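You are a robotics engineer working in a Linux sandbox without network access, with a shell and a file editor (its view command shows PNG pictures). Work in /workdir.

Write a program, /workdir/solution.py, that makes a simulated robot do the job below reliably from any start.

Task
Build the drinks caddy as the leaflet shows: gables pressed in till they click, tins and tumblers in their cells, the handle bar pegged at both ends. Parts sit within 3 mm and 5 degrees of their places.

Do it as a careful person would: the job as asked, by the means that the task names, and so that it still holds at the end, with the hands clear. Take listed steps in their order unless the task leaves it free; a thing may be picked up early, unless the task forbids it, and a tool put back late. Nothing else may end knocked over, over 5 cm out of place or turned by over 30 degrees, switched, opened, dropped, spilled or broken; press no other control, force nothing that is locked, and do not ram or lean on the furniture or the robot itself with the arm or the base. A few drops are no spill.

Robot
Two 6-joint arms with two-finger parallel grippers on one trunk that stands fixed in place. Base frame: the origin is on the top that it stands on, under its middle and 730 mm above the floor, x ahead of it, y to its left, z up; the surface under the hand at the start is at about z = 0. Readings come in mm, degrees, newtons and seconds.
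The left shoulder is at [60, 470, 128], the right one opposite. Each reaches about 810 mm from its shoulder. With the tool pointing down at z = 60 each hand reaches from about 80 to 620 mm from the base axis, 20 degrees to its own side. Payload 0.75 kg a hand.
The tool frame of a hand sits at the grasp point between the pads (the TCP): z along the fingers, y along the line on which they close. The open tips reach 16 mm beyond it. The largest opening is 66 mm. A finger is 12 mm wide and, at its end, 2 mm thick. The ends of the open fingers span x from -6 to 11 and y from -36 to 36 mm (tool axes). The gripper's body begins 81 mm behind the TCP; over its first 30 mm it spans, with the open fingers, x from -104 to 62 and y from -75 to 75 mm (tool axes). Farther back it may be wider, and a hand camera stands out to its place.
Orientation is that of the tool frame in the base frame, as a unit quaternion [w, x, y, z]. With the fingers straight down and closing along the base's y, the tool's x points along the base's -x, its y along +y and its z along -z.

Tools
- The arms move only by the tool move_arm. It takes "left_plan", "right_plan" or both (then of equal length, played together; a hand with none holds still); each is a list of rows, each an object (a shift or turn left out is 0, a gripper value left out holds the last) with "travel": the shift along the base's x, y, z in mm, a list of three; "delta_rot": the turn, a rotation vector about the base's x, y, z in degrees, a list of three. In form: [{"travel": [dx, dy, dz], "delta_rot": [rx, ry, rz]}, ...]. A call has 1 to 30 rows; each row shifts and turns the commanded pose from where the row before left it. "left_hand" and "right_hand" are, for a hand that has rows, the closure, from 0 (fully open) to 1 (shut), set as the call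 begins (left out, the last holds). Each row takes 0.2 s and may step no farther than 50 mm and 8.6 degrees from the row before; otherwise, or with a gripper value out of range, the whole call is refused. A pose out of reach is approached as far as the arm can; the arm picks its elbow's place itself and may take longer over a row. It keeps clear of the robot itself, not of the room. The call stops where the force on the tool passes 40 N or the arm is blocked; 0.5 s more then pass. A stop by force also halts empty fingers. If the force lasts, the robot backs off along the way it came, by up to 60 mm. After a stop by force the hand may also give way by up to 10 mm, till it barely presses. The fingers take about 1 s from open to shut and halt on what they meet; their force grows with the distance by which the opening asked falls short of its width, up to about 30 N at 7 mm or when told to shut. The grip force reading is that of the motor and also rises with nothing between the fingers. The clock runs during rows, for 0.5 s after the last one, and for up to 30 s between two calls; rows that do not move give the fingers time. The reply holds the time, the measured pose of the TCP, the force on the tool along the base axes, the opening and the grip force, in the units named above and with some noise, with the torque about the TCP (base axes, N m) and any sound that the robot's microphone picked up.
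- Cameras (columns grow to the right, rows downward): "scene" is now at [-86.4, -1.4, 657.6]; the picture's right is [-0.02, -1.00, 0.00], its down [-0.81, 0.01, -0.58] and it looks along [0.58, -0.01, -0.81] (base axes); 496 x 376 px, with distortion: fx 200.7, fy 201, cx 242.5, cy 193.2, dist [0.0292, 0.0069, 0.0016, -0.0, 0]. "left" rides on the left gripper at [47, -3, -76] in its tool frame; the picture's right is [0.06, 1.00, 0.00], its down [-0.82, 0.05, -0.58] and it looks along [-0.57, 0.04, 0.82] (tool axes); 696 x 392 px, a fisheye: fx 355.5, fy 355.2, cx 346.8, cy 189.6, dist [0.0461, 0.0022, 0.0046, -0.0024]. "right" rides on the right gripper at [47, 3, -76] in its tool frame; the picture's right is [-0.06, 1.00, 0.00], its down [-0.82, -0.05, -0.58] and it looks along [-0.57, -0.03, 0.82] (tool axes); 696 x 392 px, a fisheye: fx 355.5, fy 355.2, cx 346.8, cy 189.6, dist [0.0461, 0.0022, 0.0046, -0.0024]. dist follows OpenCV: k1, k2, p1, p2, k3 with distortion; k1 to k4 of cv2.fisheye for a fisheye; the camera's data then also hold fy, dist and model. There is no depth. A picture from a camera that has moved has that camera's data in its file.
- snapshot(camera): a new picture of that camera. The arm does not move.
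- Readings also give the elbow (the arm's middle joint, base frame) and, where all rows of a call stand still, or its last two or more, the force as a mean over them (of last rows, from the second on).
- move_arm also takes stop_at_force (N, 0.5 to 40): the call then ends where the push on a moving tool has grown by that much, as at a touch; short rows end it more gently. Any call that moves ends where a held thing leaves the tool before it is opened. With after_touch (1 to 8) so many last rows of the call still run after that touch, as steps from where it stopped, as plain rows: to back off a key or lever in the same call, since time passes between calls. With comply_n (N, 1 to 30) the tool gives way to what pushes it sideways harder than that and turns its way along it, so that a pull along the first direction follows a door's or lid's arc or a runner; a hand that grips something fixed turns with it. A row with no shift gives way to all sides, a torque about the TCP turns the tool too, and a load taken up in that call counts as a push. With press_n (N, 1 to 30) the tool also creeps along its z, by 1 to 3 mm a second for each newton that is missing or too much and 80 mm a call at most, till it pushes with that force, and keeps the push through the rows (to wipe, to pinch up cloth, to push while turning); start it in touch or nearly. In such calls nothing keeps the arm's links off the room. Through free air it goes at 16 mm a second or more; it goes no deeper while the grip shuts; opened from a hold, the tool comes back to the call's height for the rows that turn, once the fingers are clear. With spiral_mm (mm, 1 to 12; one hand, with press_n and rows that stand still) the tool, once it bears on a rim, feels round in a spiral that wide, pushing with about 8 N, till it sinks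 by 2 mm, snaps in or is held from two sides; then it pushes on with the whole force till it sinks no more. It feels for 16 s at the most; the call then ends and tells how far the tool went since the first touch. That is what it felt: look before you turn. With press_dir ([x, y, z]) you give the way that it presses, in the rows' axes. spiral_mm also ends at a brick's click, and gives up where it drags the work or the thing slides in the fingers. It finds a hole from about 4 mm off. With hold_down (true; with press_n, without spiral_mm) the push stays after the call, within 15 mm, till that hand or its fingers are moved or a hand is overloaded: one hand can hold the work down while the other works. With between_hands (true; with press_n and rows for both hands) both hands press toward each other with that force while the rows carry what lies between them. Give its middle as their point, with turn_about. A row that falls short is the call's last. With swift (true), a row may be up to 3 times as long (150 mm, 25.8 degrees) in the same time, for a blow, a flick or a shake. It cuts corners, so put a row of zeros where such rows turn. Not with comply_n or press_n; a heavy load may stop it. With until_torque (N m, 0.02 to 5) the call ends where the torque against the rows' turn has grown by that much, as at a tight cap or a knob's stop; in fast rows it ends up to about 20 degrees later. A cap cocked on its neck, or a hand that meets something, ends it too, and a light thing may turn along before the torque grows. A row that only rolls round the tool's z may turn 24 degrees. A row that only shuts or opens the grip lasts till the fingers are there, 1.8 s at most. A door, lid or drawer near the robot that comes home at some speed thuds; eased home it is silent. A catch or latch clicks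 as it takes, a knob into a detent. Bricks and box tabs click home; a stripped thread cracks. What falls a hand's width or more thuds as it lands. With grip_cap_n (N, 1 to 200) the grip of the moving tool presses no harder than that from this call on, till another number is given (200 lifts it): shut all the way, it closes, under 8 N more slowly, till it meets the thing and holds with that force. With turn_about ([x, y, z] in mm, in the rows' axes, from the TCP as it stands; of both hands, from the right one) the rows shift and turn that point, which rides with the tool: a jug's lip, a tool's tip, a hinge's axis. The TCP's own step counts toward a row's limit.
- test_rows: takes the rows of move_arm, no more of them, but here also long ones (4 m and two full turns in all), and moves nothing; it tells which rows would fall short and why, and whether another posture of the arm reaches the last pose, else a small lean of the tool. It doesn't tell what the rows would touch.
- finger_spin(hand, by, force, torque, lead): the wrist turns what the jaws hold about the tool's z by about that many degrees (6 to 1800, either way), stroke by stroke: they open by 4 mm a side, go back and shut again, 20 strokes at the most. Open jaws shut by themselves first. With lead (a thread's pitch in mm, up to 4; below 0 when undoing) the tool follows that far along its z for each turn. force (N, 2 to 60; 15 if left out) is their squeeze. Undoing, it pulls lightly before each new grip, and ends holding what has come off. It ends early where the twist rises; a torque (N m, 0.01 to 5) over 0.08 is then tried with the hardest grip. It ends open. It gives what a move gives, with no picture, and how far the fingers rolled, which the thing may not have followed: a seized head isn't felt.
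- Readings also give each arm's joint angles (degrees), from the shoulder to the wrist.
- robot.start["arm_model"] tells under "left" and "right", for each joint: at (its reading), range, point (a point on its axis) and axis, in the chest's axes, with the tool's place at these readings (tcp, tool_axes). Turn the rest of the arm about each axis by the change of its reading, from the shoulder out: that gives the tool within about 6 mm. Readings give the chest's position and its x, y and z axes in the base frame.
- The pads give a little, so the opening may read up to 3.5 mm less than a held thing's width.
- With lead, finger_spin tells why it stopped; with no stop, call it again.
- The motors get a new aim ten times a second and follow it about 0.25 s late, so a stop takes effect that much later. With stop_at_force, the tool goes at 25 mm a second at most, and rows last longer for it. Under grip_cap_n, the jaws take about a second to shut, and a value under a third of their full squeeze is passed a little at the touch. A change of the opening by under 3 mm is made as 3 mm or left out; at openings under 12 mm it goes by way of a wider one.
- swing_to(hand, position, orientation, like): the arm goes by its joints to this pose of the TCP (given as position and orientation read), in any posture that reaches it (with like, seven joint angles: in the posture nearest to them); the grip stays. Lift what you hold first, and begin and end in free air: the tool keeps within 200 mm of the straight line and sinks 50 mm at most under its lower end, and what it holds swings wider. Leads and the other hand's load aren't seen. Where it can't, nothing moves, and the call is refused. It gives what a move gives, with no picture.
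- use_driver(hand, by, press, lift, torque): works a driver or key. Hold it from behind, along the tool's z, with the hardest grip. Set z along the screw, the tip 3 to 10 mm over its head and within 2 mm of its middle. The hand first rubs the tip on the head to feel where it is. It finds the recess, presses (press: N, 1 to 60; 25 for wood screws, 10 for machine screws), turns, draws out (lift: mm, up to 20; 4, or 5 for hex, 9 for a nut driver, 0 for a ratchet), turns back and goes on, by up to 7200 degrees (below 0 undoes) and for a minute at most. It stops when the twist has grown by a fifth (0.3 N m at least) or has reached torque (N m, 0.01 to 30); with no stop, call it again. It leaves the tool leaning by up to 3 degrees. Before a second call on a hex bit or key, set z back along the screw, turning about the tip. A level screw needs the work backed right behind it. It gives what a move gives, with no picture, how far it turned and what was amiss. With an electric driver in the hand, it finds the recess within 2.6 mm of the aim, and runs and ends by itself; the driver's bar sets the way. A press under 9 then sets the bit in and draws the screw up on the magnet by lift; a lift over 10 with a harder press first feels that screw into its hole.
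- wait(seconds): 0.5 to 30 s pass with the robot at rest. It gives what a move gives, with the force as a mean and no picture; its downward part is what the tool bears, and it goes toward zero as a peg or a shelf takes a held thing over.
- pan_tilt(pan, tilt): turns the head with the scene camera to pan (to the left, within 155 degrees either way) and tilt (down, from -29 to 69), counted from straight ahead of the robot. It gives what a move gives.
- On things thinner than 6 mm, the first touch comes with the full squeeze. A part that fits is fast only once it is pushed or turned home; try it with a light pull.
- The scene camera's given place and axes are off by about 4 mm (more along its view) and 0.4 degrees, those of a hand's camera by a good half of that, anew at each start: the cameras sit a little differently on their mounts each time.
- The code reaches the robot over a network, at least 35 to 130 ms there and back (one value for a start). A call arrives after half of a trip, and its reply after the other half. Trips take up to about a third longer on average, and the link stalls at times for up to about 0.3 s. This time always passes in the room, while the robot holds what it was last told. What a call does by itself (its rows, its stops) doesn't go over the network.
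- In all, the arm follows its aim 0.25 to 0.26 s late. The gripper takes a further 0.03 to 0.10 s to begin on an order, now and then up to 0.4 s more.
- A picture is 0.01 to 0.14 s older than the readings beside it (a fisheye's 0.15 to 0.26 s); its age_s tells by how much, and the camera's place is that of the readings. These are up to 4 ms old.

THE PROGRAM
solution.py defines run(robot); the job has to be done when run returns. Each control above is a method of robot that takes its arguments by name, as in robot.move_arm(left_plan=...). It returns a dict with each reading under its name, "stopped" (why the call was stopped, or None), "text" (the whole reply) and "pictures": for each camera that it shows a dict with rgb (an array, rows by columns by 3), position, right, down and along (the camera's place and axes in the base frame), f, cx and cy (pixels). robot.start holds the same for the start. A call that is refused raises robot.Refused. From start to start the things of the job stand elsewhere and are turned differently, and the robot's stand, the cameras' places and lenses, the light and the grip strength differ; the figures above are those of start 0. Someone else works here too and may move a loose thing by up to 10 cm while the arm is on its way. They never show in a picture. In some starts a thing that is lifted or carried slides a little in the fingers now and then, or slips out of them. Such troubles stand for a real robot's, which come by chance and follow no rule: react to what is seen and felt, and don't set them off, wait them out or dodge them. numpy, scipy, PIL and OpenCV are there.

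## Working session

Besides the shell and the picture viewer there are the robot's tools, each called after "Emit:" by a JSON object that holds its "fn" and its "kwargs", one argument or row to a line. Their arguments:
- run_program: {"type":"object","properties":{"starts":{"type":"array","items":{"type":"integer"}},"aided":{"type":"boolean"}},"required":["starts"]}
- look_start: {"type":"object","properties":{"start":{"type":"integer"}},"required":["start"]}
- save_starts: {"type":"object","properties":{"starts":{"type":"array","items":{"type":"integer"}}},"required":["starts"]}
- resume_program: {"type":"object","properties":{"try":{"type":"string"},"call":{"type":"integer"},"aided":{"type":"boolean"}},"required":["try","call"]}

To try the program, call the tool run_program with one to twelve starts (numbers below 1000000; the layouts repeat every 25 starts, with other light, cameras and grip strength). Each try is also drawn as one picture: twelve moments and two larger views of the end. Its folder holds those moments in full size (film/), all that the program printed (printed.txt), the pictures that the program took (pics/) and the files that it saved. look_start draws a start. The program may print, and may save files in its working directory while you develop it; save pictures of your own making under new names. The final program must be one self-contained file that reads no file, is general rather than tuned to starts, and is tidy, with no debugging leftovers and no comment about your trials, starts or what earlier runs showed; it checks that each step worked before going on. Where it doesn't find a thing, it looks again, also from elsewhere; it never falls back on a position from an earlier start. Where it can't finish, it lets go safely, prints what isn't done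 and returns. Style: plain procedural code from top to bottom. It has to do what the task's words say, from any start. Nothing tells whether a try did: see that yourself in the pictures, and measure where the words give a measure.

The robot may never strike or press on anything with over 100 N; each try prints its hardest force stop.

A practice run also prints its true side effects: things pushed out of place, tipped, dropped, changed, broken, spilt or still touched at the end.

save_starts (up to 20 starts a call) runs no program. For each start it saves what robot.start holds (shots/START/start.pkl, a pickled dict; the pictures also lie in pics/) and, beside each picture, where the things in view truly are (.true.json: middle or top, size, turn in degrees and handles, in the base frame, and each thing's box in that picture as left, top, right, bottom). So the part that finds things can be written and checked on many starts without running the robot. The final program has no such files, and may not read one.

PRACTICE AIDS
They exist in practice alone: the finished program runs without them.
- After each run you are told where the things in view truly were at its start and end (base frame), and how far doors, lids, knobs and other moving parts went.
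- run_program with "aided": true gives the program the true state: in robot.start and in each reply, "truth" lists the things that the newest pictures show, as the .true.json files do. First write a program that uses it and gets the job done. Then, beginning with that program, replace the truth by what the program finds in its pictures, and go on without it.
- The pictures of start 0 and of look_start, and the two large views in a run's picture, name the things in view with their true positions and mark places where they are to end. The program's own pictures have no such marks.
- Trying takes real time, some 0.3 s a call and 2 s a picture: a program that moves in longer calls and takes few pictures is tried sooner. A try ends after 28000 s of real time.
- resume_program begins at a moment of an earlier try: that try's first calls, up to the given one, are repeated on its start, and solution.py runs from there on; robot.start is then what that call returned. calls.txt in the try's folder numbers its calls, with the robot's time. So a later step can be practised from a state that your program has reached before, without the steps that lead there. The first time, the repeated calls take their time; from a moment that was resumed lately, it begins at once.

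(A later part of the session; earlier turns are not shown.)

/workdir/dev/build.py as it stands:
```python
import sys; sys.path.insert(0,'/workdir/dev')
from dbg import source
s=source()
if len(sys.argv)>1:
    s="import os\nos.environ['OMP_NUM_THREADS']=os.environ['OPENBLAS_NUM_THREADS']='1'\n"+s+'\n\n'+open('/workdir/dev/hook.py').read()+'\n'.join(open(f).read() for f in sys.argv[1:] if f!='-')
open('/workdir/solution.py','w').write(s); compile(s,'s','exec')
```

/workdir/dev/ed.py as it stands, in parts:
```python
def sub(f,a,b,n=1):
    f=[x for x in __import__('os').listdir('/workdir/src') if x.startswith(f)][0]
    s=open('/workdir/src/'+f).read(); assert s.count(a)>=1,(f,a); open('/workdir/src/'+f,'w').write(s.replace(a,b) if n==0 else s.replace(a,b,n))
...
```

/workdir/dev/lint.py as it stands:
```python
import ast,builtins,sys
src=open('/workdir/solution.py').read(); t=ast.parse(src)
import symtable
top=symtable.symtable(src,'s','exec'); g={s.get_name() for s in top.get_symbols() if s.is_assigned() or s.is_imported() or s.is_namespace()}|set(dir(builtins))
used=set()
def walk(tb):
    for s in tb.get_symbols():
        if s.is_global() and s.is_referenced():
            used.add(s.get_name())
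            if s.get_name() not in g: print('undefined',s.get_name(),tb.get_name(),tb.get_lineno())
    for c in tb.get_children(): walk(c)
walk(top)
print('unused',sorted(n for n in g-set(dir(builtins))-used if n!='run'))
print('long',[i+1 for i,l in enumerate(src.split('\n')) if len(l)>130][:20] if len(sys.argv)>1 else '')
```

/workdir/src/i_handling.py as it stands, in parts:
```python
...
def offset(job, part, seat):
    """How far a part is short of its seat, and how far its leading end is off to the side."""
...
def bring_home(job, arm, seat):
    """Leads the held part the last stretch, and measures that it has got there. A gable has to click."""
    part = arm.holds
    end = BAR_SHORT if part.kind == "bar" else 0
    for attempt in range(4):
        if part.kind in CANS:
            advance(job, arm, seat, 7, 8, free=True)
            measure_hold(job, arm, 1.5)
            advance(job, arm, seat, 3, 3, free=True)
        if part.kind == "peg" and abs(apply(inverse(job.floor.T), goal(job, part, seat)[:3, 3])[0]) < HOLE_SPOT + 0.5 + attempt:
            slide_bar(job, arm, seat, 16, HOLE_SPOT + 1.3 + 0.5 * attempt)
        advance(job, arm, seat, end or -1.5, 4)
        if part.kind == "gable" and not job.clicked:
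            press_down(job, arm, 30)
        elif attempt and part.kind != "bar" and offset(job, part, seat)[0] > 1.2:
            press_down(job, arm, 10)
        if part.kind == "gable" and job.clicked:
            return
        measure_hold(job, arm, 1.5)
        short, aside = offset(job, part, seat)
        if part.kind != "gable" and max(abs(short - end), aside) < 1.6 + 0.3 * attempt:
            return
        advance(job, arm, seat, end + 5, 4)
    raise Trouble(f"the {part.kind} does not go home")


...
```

```bash
cd /workdir && cat src/a_base.py | sed -n 1,175p; grep -n "def lose" -A14 src/*.py | grep -v a_base | head -40
```

```text
"""Builds the drinks caddy. Lengths are in mm, angles in degrees, poses are 4 x 4 matrices."""
import contextlib
import functools
import heapq
import itertools
import math
from types import SimpleNamespace as Record

import cv2
import numpy as np
from scipy import ndimage
from scipy.optimize import least_squares
from scipy.spatial import ConvexHull
from scipy.spatial.transform import Rotation

HANDS = ("left", "right")
OTHER = {"left": "right", "right": "left"}
UP = np.array([0.0, 0.0, 1.0])
DOWN = np.diag([-1.0, 1.0, -1.0])


class Trouble(Exception):
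    """A step did not work."""


class NoWay(Trouble):
    """An arm cannot get to a pose; it has not moved."""


# ---------------------------------------------------------------- poses

def rx(a):
    c, s = math.cos(math.radians(a)), math.sin(math.radians(a))
    return np.array([[1, 0, 0], [0, c, -s], [0, s, c]])


def ry(a):
    c, s = math.cos(math.radians(a)), math.sin(math.radians(a))
    return np.array([[c, 0, s], [0, 1, 0], [-s, 0, c]])


def rz(a):
    c, s = math.cos(math.radians(a)), math.sin(math.radians(a))
    return np.array([[c, -s, 0], [s, c, 0], [0, 0, 1]])


def turn(vector):
    return cv2.Rodrigues(np.radians(np.asarray(vector, float)))[0]


def turn_vector(R):
    return Rotation.from_matrix(R).as_rotvec(degrees=True)


def pose(p=(0, 0, 0), R=None):
    T = np.eye(4)
    T[:3, 3] = p
    if R is not None:
        T[:3, :3] = R
    return T


def twist(x):
    return pose(x[:3], turn(x[3:6]))


def inverse(T):
    return np.linalg.inv(T)


def apply(T, points):
    return np.asarray(points, float) @ T[:3, :3].T + T[:3, 3]


def shifted(T, by):
    return pose(T[:3, 3] + by, T[:3, :3])


def gap(A, B):
    """Shift and turn, in base axes, that lead from pose A to pose B."""
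    return np.r_[B[:3, 3] - A[:3, 3], turn_vector(B[:3, :3] @ A[:3, :3].T)]


def moved(T, step):
    return pose(T[:3, 3] + step[:3], turn(step[3:]) @ T[:3, :3])


def norm(v):
    return float(np.linalg.norm(v))


def unit(v):
    return v / np.maximum(np.linalg.norm(v, axis=-1, keepdims=True), 1e-9)


def heading(v):
    return math.degrees(math.atan2(v[1], v[0]))


def wrap(angle, period=360):
    return (angle + period / 2) % period - period / 2


def lean(T):
    return math.degrees(math.acos(min(1.0, max(-1.0, T[2, 2]))))


# ---------------------------------------------------------------- the arms' geometry

SHOULDER = {"left": np.array([60.0, 470.0, 128.0]), "right": np.array([60.0, -470.0, 128.0])}
ELBOW = np.array([59.55, 0.0, 300.0])
FOREARM, WRIST_TO_TCP = 300.0, 199.8
JOINT_SIGNS = {"left": np.array([-1, 1, 1, -1, 1, -1]), "right": np.ones(6)}
JOINT_LOW = np.array([-170, -99, 27, -168, 8, -168])
JOINT_HIGH = np.array([170, 65, 170, 168, 122, 168])


def chain(hand, q):
    """The tool's pose, and a point on and the direction of each joint's axis."""
    R0 = rz(q[0])
    R1 = R0 @ ry(q[1])
    R2 = R1 @ ry(q[2])
    R3 = R2 @ rz(q[3])
    R5 = R3 @ ry(q[4]) @ rz(q[5])
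    shoulder = SHOULDER[hand]
    elbow = shoulder + R1 @ ELBOW
    wrist = elbow + FOREARM * R2[:, 2]
    points = np.array([shoulder, shoulder, elbow, wrist, wrist, wrist])
    axes = np.array([UP, R0[:, 1], R0[:, 1], R2[:, 2], R3[:, 1], R5[:, 2]])
    return pose(wrist + WRIST_TO_TCP * R5[:, 2], R5), points, axes


def forward(hand, q):
    return chain(hand, q)[0]


def jacobian(hand, q):
    """The tool's shift and turn for one degree of each joint."""
    T, points, axes = chain(hand, q)
    return np.hstack([np.radians(np.cross(axes, T[:3, 3] - points)), axes]).T


def solve_joints(hand, T):
    """Joint angles for tool poses, elbow up; beyond the arm's length the elbow is past its limit."""
    x, y, z = np.moveaxis(T[..., :3, 3] - WRIST_TO_TCP * T[..., :3, 2] - SHOULDER[hand], -1, 0)
    upper, kink = norm(ELBOW), math.atan2(ELBOW[0], ELBOW[2])
    bend = np.arccos(np.clip((x * x + y * y + z * z - upper ** 2 - FOREARM ** 2) / (2 * upper * FOREARM), -1, 1))
    swing = np.arctan2(y, x)
    raised = np.arctan2(np.hypot(x, y), z) - np.arctan2(FOREARM * np.sin(bend), upper + FOREARM * np.cos(bend))
    c0, s0, c, s = np.cos(swing), np.sin(swing), np.cos(raised + bend), np.sin(raised + bend)
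    M = np.stack([c0 * c, s0 * c, -s, -s0, c0, 0 * s, c0 * s, s0 * s, c], -1).reshape(x.shape + (3, 3)) @ T[..., :3, :3]
    return np.degrees(np.stack([swing, raised - kink, bend + kink, np.arctan2(M[..., 1, 2], M[..., 0, 2]),
                                np.arccos(M[..., 2, 2].clip(-1, 1)), np.arctan2(M[..., 2, 1], -M[..., 2, 0])], -1))


def spare_of(q):
    """How many degrees the joints have left before their limits; those of an outstretched elbow count for less."""
    return np.minimum((q - JOINT_LOW) * [1, 1, 0.6, 1, 1, 1], JOINT_HIGH - q).min(-1)


def read_joints(hand, reading):
    """Joint angles as the motors tell them, sharpened by the finer position reading."""
    q = np.array(reading[hand + "_joint angles"])[[0, 1, 3, 4, 5, 6]] * JOINT_SIGNS[hand]
    w, x, y, z = reading[hand + "_orientation"]
    T = pose(reading[hand + "_position"], Rotation.from_quat([x, y, z, w]).as_matrix())
    weights = np.array([8, 8, 8, 20, 20, 20.0])
    A = np.vstack([jacobian(hand, q) * weights[:, None], 20 * np.eye(6)])
    b = np.r_[gap(forward(hand, q), T) * weights, np.zeros(6)]
    return q + np.linalg.lstsq(A, b, rcond=None)[0]
src/d_motion.py:128:def lose(job, body):
src/d_motion.py-129-    """Forgets where a thing is, with all that it carries."""
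src/d_motion.py-130-    body.last_seen, body.base, body.done = body.T, None, False
src/d_motion.py-131-    for part in group_of(job, body):
src/d_motion.py-132-        part.T = None
src/d_motion.py-133-
src/d_motion.py-134-
src/d_motion.py:135:def lose_command(arm):
src/d_motion.py-136-    """Where the command is not known, it is taken to be the one that holds the arm where it is."""
src/d_motion.py-137-    arm.side = np.zeros(6)
src/d_motion.py-138-    arm.lag[12:] = arm.lag_cov[12:, :] = arm.lag_cov[:, 12:] = 0
src/d_motion.py-139-    arm.lag_cov[12:, 12:] = np.diag(LAG_SPREAD[12:]) ** 2
src/d_motion.py-140-    arm.command = command_for(arm, arm.q, arm.side)
src/d_motion.py-141-
src/d_motion.py-142-
src/d_motion.py-143-def eased(size):
src/d_motion.py-144-    """The shares of a way at which rows end, easing in and out; at full speed it would take size rows."""
src/d_motion.py-145-    count = math.ceil(size) + (2 if size > 1 else 0)
src/d_motion.py-146-    speeds = np.minimum(1, np.minimum(np.arange(1, count + 1) / 2, np.arange(count, 0, -1) ** 2 / 6))
src/d_motion.py-147-    return np.cumsum(speeds) / speeds.sum()
src/d_motion.py-148-
src/d_motion.py-149-
```

```bash
cd /workdir && cat src/d_motion.py
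```

```text
# ---------------------------------------------------------------- moving
#
# Each joint rests somewhere in a band round its command: it trails by its friction and hangs by its
# share of the weight. The commands lead by that much, and a Kalman filter learns the amounts:
# sag (6), friction (6) and the error of the book-kept command (6).

SAG = np.array([0.0, 1.25, 0.25, 0.0, 0.17, 0.0])
FRICTION = np.array([0.12, 1.15, 0.4, 0.08, 0.2, 0.12])
LAG_SPREAD = np.r_[0.1, 0.3, 0.2, 0.2, 0.2, 0.1, 0.2 * FRICTION, 3, 3, 6, 0.5, 0.5, 0.5]
SCATTER = np.array([0.55, 0.55, 0.55, 0.12, 0.12, 0.12])
COMPLIANCE = np.array([0.24, 0.26, 0.2, 0.8, 0.55, 1.0])
FULL_OPENING = 66.0


def new_arm(hand, reading):
    q = read_joints(hand, reading)
    arm = Record(hand=hand, q=q, lag=np.r_[SAG, FRICTION, np.zeros(6)], lag_cov=np.diag(LAG_SPREAD ** 2),
                 base=np.eye(4), offsets=np.zeros(6), mount=np.eye(4),
                 camera=inverse(forward(hand, q)) @ given_pose(reading["pictures"][hand]),
                 opening=reading[hand + "_grip_width"], force=np.zeros(3), holds=None, hold=None, grip=None)
    lose_command(arm)
    return arm


def tool(arm, q=None):
    """Where the tool truly is, or would be at other joint readings."""
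    return arm.base @ forward(arm.hand, (arm.q if q is None else q) + arm.offsets)


def postures(arm, poses):
    """The joint readings for true poses."""
    return solve_joints(arm.hand, inverse(arm.base) @ poses) - arm.offsets


def joints_for(arm, T, spare=0.0):
    """The joint readings for a pose; None unless it lies within reach with that many degrees to spare."""
    q = postures(arm, T)
    return q if spare_of(q) > spare else None


def arm_bodies(arm, q=None):
    joints = chain(arm.hand, arm.q if q is None else q)[1]
    links = [link_body(joints[0] * [1, 1, 0], joints[0], 75), link_body(joints[0], joints[2], 50),
             link_body(joints[2], joints[3], 50)]
    return gripper_bodies(tool(arm, q), arm.opening) + links


def carry(arm):
    if arm.holds:
        arm.holds.T = tool(arm) @ inverse(arm.grip)


def take_reading(job, reading):
    for arm in job.arms.values():
        arm.q = read_joints(arm.hand, reading)
        arm.opening = reading[arm.hand + "_grip_width"]
        arm.force = np.array(reading[arm.hand + "_force"])
        carry(arm)
    job.clicked |= "snap" in str(reading.get("heard"))
    return reading


def weight_shares(q):
    """How each joint's sag and friction compare with those at a middling reach."""
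    lever = (0.55 * math.sin(math.radians(q[1] + 11)) + 0.45 * math.sin(math.radians(q[1] + q[2]))) / 0.75
    return np.array([1, lever, 1, 1, 1, 1]), np.array([1, 0.4 + 0.6 * abs(lever), 1, 1, 1, 1])


def command_for(arm, q, side):
    """The command under which the joints come to rest at q, when they get there from that side."""
    hanging, rubbing = weight_shares(q)
    return moved(forward(arm.hand, q + side * rubbing * arm.lag[6:12] - hanging * arm.lag[:6]), -arm.lag[12:])


def learn_lag(arm, sliding, distance):
    """Updates the lag model from the joints that were sliding when the arm came to rest."""
    aimed = solve_joints(arm.hand, moved(arm.command, arm.lag[12:]))
    if spare_of(aimed) < -5:
        return
    hanging, rubbing = weight_shares(arm.q)
    to_joints = np.linalg.inv(jacobian(arm.hand, arm.q))
    arm.lag_cov[12:, 12:] += np.diag((0.35 + min(distance, 300) / 90) * SCATTER) ** 2
    H = np.hstack([np.diag(hanging), -np.diag(rubbing * arm.side), to_joints])
    miss = wrap(arm.q - aimed) - H[:, :12] @ arm.lag[:12]
    noise = to_joints * SCATTER ** 2 @ to_joints.T + np.diag(np.where(sliding, 0.03, FRICTION) ** 2)
    gain = arm.lag_cov @ H.T @ np.linalg.inv(H @ arm.lag_cov @ H.T + noise)
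    arm.lag = arm.lag + gain @ miss
    arm.lag[6:12] = arm.lag[6:12].clip(0.4 * FRICTION, 2 * FRICTION)
    arm.lag_cov = arm.lag_cov - gain @ H @ arm.lag_cov


def send(job, arm, commands, still=0, **options):
    """Plays a list of commanded poses; returns the last reading."""
    rows, last = [], arm.command
    for command in commands:
        step = gap(last, command)
        count = int(max(norm(step[:3]) / 49, norm(step[3:]) / 8.5)) + 1
        rows += [step / count] * count
        last = command
    rows += [np.zeros(6)] * still
    for batch in np.array_split(rows, math.ceil(len(rows) / 30)):
        plan = [{"travel": row[:3].tolist(), "delta_rot": row[3:].tolist()} for row in batch]
        reading = take_reading(job, job.robot.move_arm(**{arm.hand + "_plan": plan}, **options))
        for row in batch:
            arm.command = moved(arm.command, row)
        reading["stopped"] = reading["stopped"] or reading.get("cut short")
        if reading["stopped"]:
            lose_command(arm)
            break
    check_hold(job, arm)
    return reading


def check_hold(job, arm):
    if arm.holds and arm.opening < 0.4 * arm.hold.width:
        part, arm.holds = arm.holds, None
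        lose(job, part)
        raise Trouble(f"the {part.kind} slipped out of the fingers")


def group_of(job, base):
    """A body with all that stands on or in it."""
    return [base] + [body for body in job.bodies if body.base is base]


def lose(job, body):
    """Forgets where a thing is, with all that it carries."""
    body.last_seen, body.base, body.done = body.T, None, False
    for part in group_of(job, body):
        part.T = None


def lose_command(arm):
    """Where the command is not known, it is taken to be the one that holds the arm where it is."""
    arm.side = np.zeros(6)
    arm.lag[12:] = arm.lag_cov[12:, :] = arm.lag_cov[:, 12:] = 0
    arm.lag_cov[12:, 12:] = np.diag(LAG_SPREAD[12:]) ** 2
    arm.command = command_for(arm, arm.q, arm.side)


def eased(size):
    """The shares of a way at which rows end, easing in and out; at full speed it would take size rows."""
    count = math.ceil(size) + (2 if size > 1 else 0)
    speeds = np.minimum(1, np.minimum(np.arange(1, count + 1) / 2, np.arange(count, 0, -1) ** 2 / 6))
    return np.cumsum(speeds) / speeds.sum()


def line(arm, A, B, pace):
    """Joint angles, a row apart, on the straight way from A to B."""
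    step = gap(A, B)
    size = max(norm(step[:3]) / pace, norm(step[3:]) / min(7.5, pace / 3), 0.1)
    path = [joints_for(arm, moved(A, step * share)) for share in eased(size)]
    if any(q is None for q in path):
        raise NoWay(f"a pose is out of the {arm.hand} arm's reach")
    return path


def sweep(hand, a, b, pace):
    """Joint angles, a row apart, on the even way from one posture to another."""
    spots = np.array([forward(hand, a + (b - a) * share)[:3, 3] for share in np.linspace(0, 1, 5)])
    length = np.linalg.norm(np.diff(spots, axis=0), axis=1).sum()
    turned = max(np.abs(b - a).max(), norm(gap(forward(hand, a), forward(hand, b))[3:]))
    return [a + (b - a) * share for share in eased(max(length / pace, turned / 7.5, 0.1))]


def follow(job, arm, path, still=1, free=True, **options):
    """Leads the arm through joint angles. With free, it touches nothing and the lag is learnt."""
    commands, before, start = [], arm.q, arm.q
    for q in path:
        arm.side = (arm.side + (q - before) / (0.03 + 0.1 * FRICTION)).clip(-1, 1)
        commands.append(command_for(arm, q, arm.side))
        before = q
    reading = send(job, arm, commands, still, **options)
    if free and still and not reading["stopped"]:
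        learn_lag(arm, (arm.q - start) * arm.side > 0.1, 7 * np.abs(arm.q - start).max())
    return reading


def go(job, arm, target, pace=30, **options):
    return follow(job, arm, line(arm, tool(arm), target, pace), **options)


def bear_on(job, arm, q, force):
    """Pushes on what the tool touches in a posture, leading each joint by as much as it gives under that force."""
    give = COMPLIANCE * (np.degrees(jacobian(arm.hand, q)[:3]).T @ force / 1000)
    start, end = solve_joints(arm.hand, np.array([arm.command, command_for(arm, q + give, arm.side)]))
    return send(job, arm, [forward(arm.hand, start + (end - start) * share) for share in np.linspace(0.15, 1, 7)], still=3)


def back_off(job, arm, distance):
    """Draws the tool back along its fingers, or as far as the arm can."""
    for share in (1, 0.8, 0.6, 0.4):
        target = tool(arm) @ pose(-share * distance * UP)
        if joints_for(arm, target, 1) is not None:
            return go(job, arm, target, 10, free=False, still=2)


def closure(arm, width):
    return {arm.hand + "_hand": min(1.0, max(0.0, 1 - width / FULL_OPENING))}


def set_opening(job, arm, width, **options):
    return send(job, arm, [], 1, **closure(arm, width), **options)


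# ---------------------------------------------------------------- keeping clear

POST = make_shape("dark", [round_piece((60, 0), (60, 30), sides=8), box(-130, 40, -40, 40, 30, 560),
                           box(-200, 20, -110, 110, 540, 780)], 0)
PALM_POINTS = np.vstack([PALM.marks[PALM.marks[:, 2] > -150],
                         [(x, y + x / 4, -68) for x in (-20, -7, 7, 20) for y in range(-64, 65, 13)],
                         [(x + y / 4, y, -82) for x in range(-100, -35, 9) for y in (-12, 0, 12)]])
LINK_SPOTS = np.linspace(0, 1, 7)[:, None]
BEND_RADIUS = 62.0
WALL_WAYS = np.array([[1, 0], [0, 1], [0, -1]])
CELL, CORNER = 10.0, np.array([-250.0, -900.0])
NOWHERE = Record(heights=np.full((1, 1), -1e3), walls=np.full(3, 1e4))


@functools.cache
def finger_points():
    """Points all over the skin of a finger."""
    points = []
    for z in (16.5, 12, 6, -1, -8, -15, -22, -30, -39, -49, -59, -70):
        x0, x1, y0, y1 = (np.interp(z, FINGER_SECTIONS[:, 4], column) for column in FINGER_SECTIONS.T[:4])
        points += [(x, y, z) for x in np.linspace(x0, x1, int((x1 - x0) / 9) + 2) for y in (y0, y1)]
        points += [(x, (y0 + y1) / 2, z) for x in (x0, x1) if y1 - y0 > 9]
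    return np.array(points)


def hand_points(opening, held=None, grip=None):
    """Points on a hand, and on what it holds, in the tool's frame."""
    points = [(finger_points() + [0, opening / 2, 0]) * [1, side, 1] for side in (-1, 1)] + [PALM_POINTS]
    if held:
        points.append(apply(inverse(grip), held.shape.marks[::3]))
    return np.vstack(points)


def placed_bodies(job):
    return [body for body in job.bodies if body.T is not None]


def fixed_obstacles(job, but):
    return [body for body in placed_bodies(job) if not among(body, but)] + [new_body("post", np.eye(4), POST)]


def obstacles(job, arm):
    return fixed_obstacles(job, [arm.holds]) + arm_bodies(job.arms[OTHER[arm.hand]])


def above_ground(job, points):
    """How high points lie above the table and the strange things on it."""
    cells = ((points[..., :2] - CORNER) / CELL).round().astype(int).clip(0, np.array(job.heights.shape) - 1)
    return points[..., 2] - job.heights[cells[..., 0], cells[..., 1]]


def room_for(job, points, radii, bodies, enough):
    """The least distance, up to enough, from some balls to the table, walls, strange things and those bodies."""
    to_walls = (job.walls - points[:, :2] @ WALL_WAYS.T).min(1)
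    room = min(enough, (np.minimum(above_ground(job, points), to_walls) - radii).min())
    for body in bodies:
        corners = apply(body.T, body.shape.corners)
        slack = (radii + enough)[:, None]
        near = np.flatnonzero(((points > corners.min(0) - slack) & (points < corners.max(0) + slack)).all(1))
        if len(near):
            wary = 12 if body.shape.colour == "dark" else 0
            depth = depth_in(body.shape, apply(inverse(body.T), points[near]))
            room = min(room, (depth - radii[near]).min() - wary)
    return room


def clearance(job, arm, path, points, bodies, enough=30.0, margins=0.0):
    """The least room, beyond any margins, that an arm has on a path, with those points in its tool's frame."""
    balls = []
    for q in path:
        T, joints, _ = chain(arm.hand, q + arm.offsets)
        bend = joints[0] + rz(q[0]) @ ry(q[1]) @ (ELBOW[2] * UP)
        balls.append(np.vstack([apply(T, points), joints[2] + LINK_SPOTS * (joints[3] - joints[2]), apply(T, [0, 0, -160]), bend]))
    balls = apply(arm.base, balls)
    radii = np.r_[np.zeros(len(points)), np.full(len(LINK_SPOTS) + 1, 42.0), BEND_RADIUS] + np.broadcast_to(margins, len(path))[:, None]
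    gripper = balls[:, :len(points)] - SHOULDER[arm.hand]
    own_base = np.maximum(np.hypot(gripper[..., 0], gripper[..., 1]) - 80, gripper[..., 2] - 50) - radii[:, :len(points)]
    return min(own_base.min(), room_for(job, balls.reshape(-1, 3), radii.ravel(), bodies, enough))


def raised(arm, q, level):
    """The posture with the tool lifted to a level, and drawn in if it has to be."""
    T = tool(arm, q)
    inward = unit((SHOULDER[arm.hand] - T[:3, 3]) * [1, 1, 0])
    for pull in range(0, 200, 25):
        lifted = joints_for(arm, shifted(T, max(0, level - T[2, 3]) * UP + pull * inward), 3)
        if lifted is not None and np.abs(lifted - q).max() < 90:
            return lifted
    return q


def plain_detours(arm, start, goal):
    """Lists of postures by way of which an arm may get to a goal: up and across, or first back along the fingers."""
    lowest = tool(arm, goal)[2, 3] if arm.holds else 0
    levels = [lowest] + [level for level in (150, 190, 230, 270, 310, 360) if level > lowest]
    for level in levels:
        yield [raised(arm, start, level), raised(arm, goal, level)]
    for back, level in itertools.product((60, 120), levels[::2]):
        if (q := joints_for(arm, tool(arm, start) @ pose(-back * UP), 3)) is not None:
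            yield [q, raised(arm, q, level), raised(arm, goal, level)]


def winding_detours(start, goal, is_free):
    """A list of postures found by growing a random tree from either end, if the two meet."""
    def nearest(tree, q):
        return min(tree, key=lambda way: norm((way[-1] - q) * [1, 1, 1, 0.4, 0.5, 0.3]))

    random, trees = np.random.default_rng(2), ([[start]], [[goal]])
    for number in range(500):
        own, other = trees[number % 2], trees[1 - number % 2]
        aim = (own[random.integers(len(own))][-1] + random.normal(size=6) * random.choice([6, 15, 30]) * [1, 1, 1, 1.5, 1.5, 1.5])
        way = nearest(own, aim) + [aim.clip(JOINT_LOW + 5, JOINT_HIGH - 5)]
        if is_free(*way[-2:]):
            own.append(way)
            rest = nearest(other, way[-1])
            if is_free(way[-1], rest[-1]):
                stops, kept = (way + rest[::-1])[::1 - 2 * (number % 2)], [0]
                while kept[-1] < len(stops) - 1:
                    later = range(len(stops) - 1, kept[-1] + 1, -1)
                    kept.append(next((i for i in later if is_free(stops[kept[-1]], stops[i])), kept[-1] + 1))
                yield [stops[i] for i in kept]
                return


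def rows_through(arm, stops, pace):
    """Joint angles, a row apart, through some postures. The first and the last stretch are straight."""
    path = stops[:1]
    for number, (a, b) in enumerate(zip(stops, stops[1:])):
        if np.abs(b - a).max() > 0.01:
            straight = number in (0, len(stops) - 2) and min(spare_of(a), spare_of(b)) > 1
            path += line(arm, tool(arm, a), tool(arm, b), pace) if straight else sweep(arm.hand, a, b, pace)
    return path


def route(job, arm, goal, winding):
    """Joint angles, a row apart, on a free way to a posture; only with winding may it be other than a plain one."""
    start, bodies, points = arm.q, obstacles(job, arm), hand_points(arm.opening, arm.holds, arm.grip)
    at_ends = [min(job.margin, clearance(job, arm, [q], points, bodies)) for q in (start, goal)]
    ends = [forward(arm.hand, q)[:3, 3] for q in (start, goal)]

    def has_room(path, wanted):
        spots = np.array([forward(arm.hand, q)[:3, 3] for q in path])
        needs = [room - 1 + 0.3 * np.maximum(0, np.linalg.norm(spots - end, axis=1) - 70) for room, end in zip(at_ends, ends)]
        return spots[:, 2].max() < 480 and clearance(job, arm, path, points, bodies, 1, np.minimum(wanted, np.minimum(*needs))) >= 0

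    for wanted in (job.margin, job.margin / (3 if winding else 1.5)) if at_ends[1] > -13 else ():
        more = winding_detours(start, goal, lambda a, b: has_room([b], wanted) and has_room(sweep(arm.hand, a, b, 18), wanted))
        for detour in itertools.chain(plain_detours(arm, start, goal), more if winding else ()):
            with contextlib.suppress(NoWay):
                if has_room(rows_through(arm, [start, *detour, goal], 18), wanted):
                    return rows_through(arm, [start, *detour, goal], 34 if arm.holds else 44)
    raise NoWay(f"the {arm.hand} arm finds no free way")


def travel(job, arm, target, winding=False, **options):
    """Takes the tool to a pose by a free way."""
    goal = joints_for(arm, target)
    if goal is None:
        raise NoWay(f"a pose is out of the {arm.hand} arm's reach")
    if follow(job, arm, route(job, arm, goal, winding), 2, **options)["stopped"]:
        raise Trouble(f"the {arm.hand} arm was stopped on its way")


def park(job, arm):
    """Takes an arm out of the way, and out of the head camera's view of the work."""
    side = np.sign(SHOULDER[arm.hand][1])
    home = pose([290, side * 420, 330], rz(-side * 10) @ ry(-15) @ DOWN)
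    if norm(gap(tool(arm), home)[:3]) > 30:
        with contextlib.suppress(NoWay):
            travel(job, arm, home, winding=True)
```

```bash
cd /workdir && cat lg && awk '$1>=672 && $1<=705' runs/041_start116/log.txt | cut -c1-200 | head -50; grep -n '"peg"' src/b_shapes.py src/g_planning.py | head; grep -n "gable" src/b_shapes.py
```

```text
#!/bin/bash
# lg RUN pattern-start [lines]
f=$(ls -d /workdir/runs/$1*|head -1)/log.txt
grep -v -E "joints allow|KEY stop|^ +[~^]+$" $f | sed -n "/$2/,\$p" | sed -e 's/  */ /g' -e 's/\.\([] ]\)/\1/g' -e 's/\[ /[/g' -e 's/array//g' | cut -c1-170 | head -n ${3:-30}
src/b_shapes.py:101:    "peg": make_shape("peg", [round_piece((8, 0), (8, 23), (7.8, 24), (7.2, 25), (6.2, 25.7), (5, 26), sides=16),
src/g_planning.py:59:    "peg": handling(UP, [26], 0.9, 20, 15, grip_set(16, 28, face_spots([0], (17, 20, 13)), TILTS + (60, -60, 90, -90)),
src/g_planning.py:71:    "peg": [pose([x, 0, HOLE_HEIGHT + 8]) for x in (-HOLE_SPOT, HOLE_SPOT)],
src/g_planning.py:140:    blind = part.kind == "peg" and (cast(bodies, hole, to_camera)[0] < 80) | (to_camera[:, 2] > 0.91)
src/g_planning.py:393:    if kind == "peg" and len(seats) > 1:
97:    "gable": make_shape("red", notched(162, (-66, 66), True) + TABS + NECK),
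```

```bash
cd /workdir && ./lg 041_start116 "^ *67[0-9]" 50; sed -n 80,112p src/b_shapes.py; sed -n 35,80p src/g_planning.py
```

```text
    end = [np.vstack([box(119, 122, -8, 8, -8, 8), box(126, 126, -6, 6, -6, 6)])]
    end += [np.array([p + [HOLE_SPOT, 0, z] for p in (*rim[i:i + 2], *outline[i:i + 2]) for z in (-8, 8)]) for i in range(16)]
    return [box(-103, 103, -8, 8, -8, 8)] + [piece * [side, 1, 1] for piece in end for side in (-1, 1)]


TABS = [box(x - 12, x + 12, -3, 3, -11, 0) for x in (-33, 33)]
NECK = [slab((-40, 50), (40, 50), (-21, 119.5), (21, 119.5)),
        box(-21, -8.5, -3, 3, 119.5, 136.5), box(8.5, 21, -3, 3, 119.5, 136.5),
        slab((-21, 136.5), (21, 136.5), (-21, 139), (21, 139), (-13, 147), (13, 147))]
PLATE_SLOTS = (-67.5, -22.5, 22.5, 67.5)
RAIL_SLOTS = (0, -45, -90)
RIM_SECTION = ((25.0, 76), (25.9, 76), (25.9, 83.4), (27.2, 83.4))
TIN = [round_piece((26.5, 4), (26.5, 88)), box(-1, 1, -1, 1, 0, 4)]  # a stub stands for the unpainted foot
TUMBLER_RIM = [np.array([rz(angle + side) @ [r, 0, z] for side in (0, 15) for r, z in RIM_SECTION]) for angle in range(0, 360, 15)]
SHAPES = {
    "floor": make_shape("wood", floor_pieces()),
    "divider": make_shape("wood", notched(162, (-66, 0, 66), True) + TABS),
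    "gable": make_shape("red", notched(162, (-66, 66), True) + TABS + NECK),
    "middle rail": make_shape("wood", notched(190, (-33, 33), False)),
    "side rail": make_shape("blue", notched(230, (-99, -33, 33, 99), False)),
    "bar": make_shape("brown", bar_pieces()),
    "peg": make_shape("peg", [round_piece((8, 0), (8, 23), (7.8, 24), (7.2, 25), (6.2, 25.7), (5, 26), sides=16),
                              round_piece((1.5, -26), (2.6, -23), (3, -19), (3, 0), sides=16)], 2.0),
    "orange tin": make_shape("orange", TIN),
    "lemon tin": make_shape("yellow", TIN),
    "berry tin": make_shape("purple", TIN),
    "tumbler": make_shape("steel", [round_piece((22, 0), (25.9, 76))] + TUMBLER_RIM, 3.5),
    "plate rack": make_shape("wood", [box(-60, 60, -82.5, 82.5, 0, 10)] + cheeks(110, PLATE_SLOTS), 8.0),
    "rail rack": make_shape("wood", [box(-90, 90, -105, 65, 0, 10), box(-50, 50, 37.5, 62.5, 10, 40)]
                            + cheeks(170, RAIL_SLOTS), 8.0),
}
MOUTH = make_shape("dark steel", [round_piece((25.5, 83.5), (25.5, 84))])
LIDS = {kind: make_shape(SHAPES[kind].colour, [round_piece((26.5, 64), (26.5, 88))])


def board_handling(gate, slack, hover, spots, edge_spots, skew=0):
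    return handling(UP, [gate], slack, hover, 180, grip_set(6, 24, spots, TILTS),
                    grip_set(50, 64, [(x, -5, 25) for x in edge_spots], (0, 20, -20), ACROSS_Z),
                    grip_set(6, 24, face_spots((14, 50), (17, 33)), ALL_ROUND), skew=skew)


def can_handling(height):
    return handling(UP, [50], 2.5, 45, 15, grip_set(53, 66, face_spots([0], (height - 16, height - 9)), TILTS + (60, -60)),
                    grip_set(50, 66, face_spots([0], (18, 44, 70)), ALL_ROUND))


HANDLING = {
    "divider": board_handling(11, 1.0, 20, face_spots((14, 30, 45), (22, 33)), (13, -13)),
    "gable": handling(UP, [11], 1.0, 20, 180, grip_set(6, 24, face_spots([0], [90]), TILTS),
                      grip_set(42, 60, [(0, -5, 128)], (0, 20, -20), ACROSS_X),
                      grip_set(6, 24, face_spots((0, 20), (20, 60, 100)) + face_spots([52], [25]), ALL_ROUND), retreat=75),
    "middle rail": board_handling(25, 1.5, 45, face_spots((0, 12, 52), [33]), (0, 55, -55), skew=33),
    "side rail": board_handling(25, 1.5, 45, face_spots((0, 12, 55), [33]), (0, 60, -60)),
    "orange tin": can_handling(88), "lemon tin": can_handling(88), "berry tin": can_handling(88),
    "tumbler": can_handling(84),
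    "bar": handling([-1, 0, 0], [228, 30], 1.6, 20, 180, grip_set(16, 36, [(-115, 0, 3)], (-35, -25, -45)),
                    grip_set(16, 36, face_spots((0, 60), [2]), TILTS), grip_set(16, 36, [(0, -2, 0)], TILTS, ACROSS_Z)),
    "peg": handling(UP, [26], 0.9, 20, 15, grip_set(16, 28, face_spots([0], (17, 20, 13)), TILTS + (60, -60, 90, -90)),
                    grip_set(52, 64, [(0, -2, 0), (0, -3.5, 0), (2.5, -2, 0), (-2.5, -2, 0)], TILTS[:5], ACROSS_Z),
                    grip_set(6, 16, face_spots([0], [-13]), ALL_ROUND)),
}
SEATS = {
    "divider": [pose([x, 0, 0], rz(90)) for x in (-33, 33)],
    "gable": [pose([x, 0, 0], rz(90)) for x in (-99, 99)],
    "middle rail": [pose()],
    "side rail": [pose([0, y, 0]) for y in (-66, 66)],
    "orange tin": [pose([-66, 33, 0])], "lemon tin": [pose([0, 33, 0])], "berry tin": [pose([66, 33, 0])],
    "tumbler": [pose([x, -33, 0]) for x in (-66, 0, 66)],
    "bar": [pose([0, 0, HOLE_HEIGHT])],
    "peg": [pose([x, 0, HOLE_HEIGHT + 8]) for x in (-HOLE_SPOT, HOLE_SPOT)],
}
CANS = ("orange tin", "lemon tin", "berry tin", "tumbler")
LEAST_ROOM, DEEPEST_GRAZE = 1.0, 1.5
HANDOVER_COST = 40.0
PALM_CORNERS = np.array([[0, -77, -70], [0, 77, -70], [64, 0, -80], [-106, 0, -82], [-106, 0, -138], [0, 0, -200], [0, 0, 0]])


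def pick_poses(part, grips):
    """For each grip and turn: the tool's poses before the grasp, at it, and after the lift."""
```

```bash
cd /workdir && tail -75 runs/041_start116/log.txt | cut -c1-160 | head -60
```

```text
[693 1228]   bar 1.5 -> 0.0
[693 1228]   held moved [-2.4  0.8  3.2 -0.7 -1.2 -0.6] floor [-0.2 -0.1  0.3] 
[694 1234]   at 5 [-1.2  1.3  0.8  0.2  0.6  0.2] [ 5.7  7.4 -2.1]
[695 1236]   at 16 [-0.8  0.4 16.   0.3  0.3  0. ] [ 0.7  1.2 -5.2]
[696 1237]   slide bar 0.0 -> 2.2 [5.3 9.6 2.9]
[697 1240]   at -1.5 [-1.1  0.3  1.3  0.1 -0.1  0.2] [-2.1 -1.5  7.1]
[698 1242]   bear [-0. -0. -5.] [-1.1  1.  -4.8  0.2  0.1  0.3] [1.  6.8 5. ]
[699 1245]   bear [ -0.  -0. -10.] [-1.   1.4 -5.3  0.5  0.1  0.3] [-0.2  3.4 11.6]
[700 1248]   bear [0. 0. 0.] [ 0.   1.3 -5.3  0.6 -0.3  0.2] [2.5 4.  9.9]
[702 1248] fit 210 measure_hold pe:52 all:86 err 2.1 firm 0.25
[702 1248] fit 211 measure_hold pe:60 all:60 err 0.7 firm 0.44
[702 1248] fit 212 measure_bar ba:87 all:87 err 0.1 firm 0.44
[702 1248]   bar 2.2 -> 2.3
[702 1248]   held moved [ 2.2 -0.1  1.6  0.   2.5 -0.3] floor [ 0.2 -0.6  0. ] 
[703 1254]   at 5 [-0.3  0.2  3.9 -0.  -0.1  0.2] [-3.9 -8.6 -3.3]
[704 1256]   at 46 [-0.3  1.1 43.9 -0.  -0.   0.3] [ 1.6  1.7 -4.5]
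[704 1256] TROUBLE peg the peg does not go home ['set_in', 'bring_home']
[704 1256] checkpoint 704
[704 1256] ==== peg
[707 1262] fit 213 check_caddy  all:72 err 0.4 firm 0.64
[710 1266] fit 214 confirm  all:86 err 1.8 firm 0.79
[713 1268] fit 215 measure_hold pe:66 all:88 err 1.6 firm 0.52
[713 1268] fit 216 measure_bar ba:93 all:93 err 0.1 firm 0.84
[713 1268]   bar 2.3 -> 2.5
[713 1268]   held moved [-0.3 -0.5 -6.7  1.6 -0.1  0.6] floor [ 0.3 -0.1  0. ] 
[713 1268] TROUBLE peg the peg has slid in the fingers ['set_in', 'arrive']
[713 1268] checkpoint 713
[718 1281] ==== peg
[718 1281] plan ('right', 22) 0.8s
[720 1284] fit 217 confirm pe:0 all:0 err 0.1 firm 0.00
[720 1284] TROUBLE peg the peg is gone from its place ['pick_up', 'take', 'seize', 'confirm']
[720 1284] checkpoint 720
[724 1292] fit 218 measure_rack ra:57 all:57 err 1.5 firm 0.48
[724 1292] patch [ 395. -254.   28.] peg (array([ 400., -295.,    8.]), array([ 0.13, -0.99,  0.02]))
[724 1292] ==== peg
[724 1292] plan ('right', 73) 1.9s
[726 1306] fit 219 confirm pe:89 all:89 err 1.1 firm 0.89
[728 1308] fit 220 confirm pe:88 all:88 err 0.5 firm 0.84
[728 1308] grasp peg right 16 [ 401.6 -293.6    7.6] lean 92 tool [ 0.01  0.04 -1.  ]
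[733 1316]   got [ 0.   0.8 -0.4  0.3 -0.   0. ] 14.1
[737 1327] fit 221 check_caddy  all:69 err 0.6 firm 0.63
[740 1330] fit 222 confirm  all:82 err 1.3 firm 0.71
[743 1332] fit 223 measure_hold pe:80 all:81 err 0.9 firm 0.70
[743 1332] fit 224 measure_bar ba:87 all:87 err 0.2 firm 0.65
[743 1332]   bar 2.5 -> 2.3
[743 1332]   held moved [-2.4 -0.  -0.4 -0.1 -1.7  0.1] floor [-0.7 -1.2 -0.3] 
[744 1334]   at 42 [ 0.5  0.9 42.  -0.2  0.3 -0.4] [-5.2 -5.6  1.1]
[745 1336]   at 34 [-0.9 -0.8 34.2  0.   0.1  0. ] [0.6 1.1 3.7]
[747 1336] fit 225 measure_hold pe:75 all:80 err 1.0 firm 0.51
[747 1336] fit 226 measure_bar ba:84 all:84 err 0.1 firm 0.67
[747 1336]   bar 2.3 -> 2.2
[747 1336]   held moved [ 0.1  0.   0.2 -0.1 -0.2  0.1] floor [-0.2 -0.4 -0.2] 
[748 1337]   at 30.5 [-0.6 -0.3 30.8 -0.1  0.1  0. ] [-5.5 -2.5  2.1]
[749 1338]   at 28 [-0.6  0.4 27.9  0.2 -0.   0.1] [-0.3  0.5  3. ]
[750 1340]   at 20 [-0.4  0.4 20.7  0.4 -0.   0.1] [1.  2.7 3.4]
[751 1342]   at -1.5 [-0.3  0.2  0.9  0.4  0.2  0. ] [-0.3  2.2  5.4]
[753 1342] fit 227 measure_hold pe:56 all:79 err 0.9 firm 0.46
[753 1342] fit 228 measure_bar ba:78 all:78 err 0.2 firm 0.42
[753 1342]   bar 2.2 -> 2.2
[753 1342]   held moved [ 0.3  0.2  0.3  0.3 -0.7  0.1] floor [0.2 0.6 0.1] 
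```

```bash
cd /workdir && cat dev/ed.py | head -30 && python - <<'E'
import sys; sys.path.insert(0,'dev')
from ed import *
sub('i', '''        elif attempt and part.kind != "bar" and offset(job, part, seat)[0] > 1.2:''', '''        elif attempt and part.kind not in ("bar", "peg") and offset(job, part, seat)[0] > 1.2:''')
sub('i', '''        if part.kind != "gable" and max(abs(short - end), aside) < 1.6 + 0.3 * attempt:''', '''        if part.kind != "gable" and max(abs(short - end), aside) < (4 if part.kind == "peg" else 1.6 + 0.3 * attempt):''')
sub('i', '''    """Leads the held part the last stretch, and measures that it has got there. A gable has to click."""''', '''    """Leads the held part the last stretch, and measures that it has got there.

    A gable has to click. A peg whose head is past the gable's top sinks the rest of the way by itself."""''')
sub('d', '''    body.last_seen, body.base, body.done = body.T, None, False
''', '''    body.last_seen, body.base, body.done = body.last_seen if body.T is None else body.T, None, False
''')
E
python dev/lint.py; python dev/build.py dev/x6.py; cat dev/x6.py; cat dev/resume.txt; sed -n 1,200p dev/hook.py | grep -n "find_standing\|find_in_views"
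```

```text
def sub(f,a,b,n=1):
    f=[x for x in __import__('os').listdir('/workdir/src') if x.startswith(f)][0]
    s=open('/workdir/src/'+f).read(); assert s.count(a)>=1,(f,a); open('/workdir/src/'+f,'w').write(s.replace(a,b) if n==0 else s.replace(a,b,n))
def cut(f,a,b,new):
    """replace from marker a up to (not including) marker b"""
    f=[x for x in __import__('os').listdir('/workdir/src') if x.startswith(f)][0]
    s=open('/workdir/src/'+f).read(); i=s.index(a); j=len(s) if b is None else s.index(b,i+1); open('/workdir/src/'+f,'w').write(s[:i]+new+s[j:])
unused ['FINGER', 'FINGERTIP', 'RIM_SECTION', 'angle']
long 
MOST_TROUBLES=5
def run(robot):
  try:
    job=start_job(robot); build(job); P('BUILT'); print('BUILT')
  except Exception as e: P(traceback.format_exc()); print('FAILED',repr(e)[:100]); job=DBG.job
  leave(job)
  P('cpu',time.process_time())
/workdir/runs/039_start111/cp_697.pkl
21:        if DBG.depth or who in('find_standing','find_in_views'): return r
30:_fiv=find_in_views
31:def find_in_views(job,part,views,spot):
```

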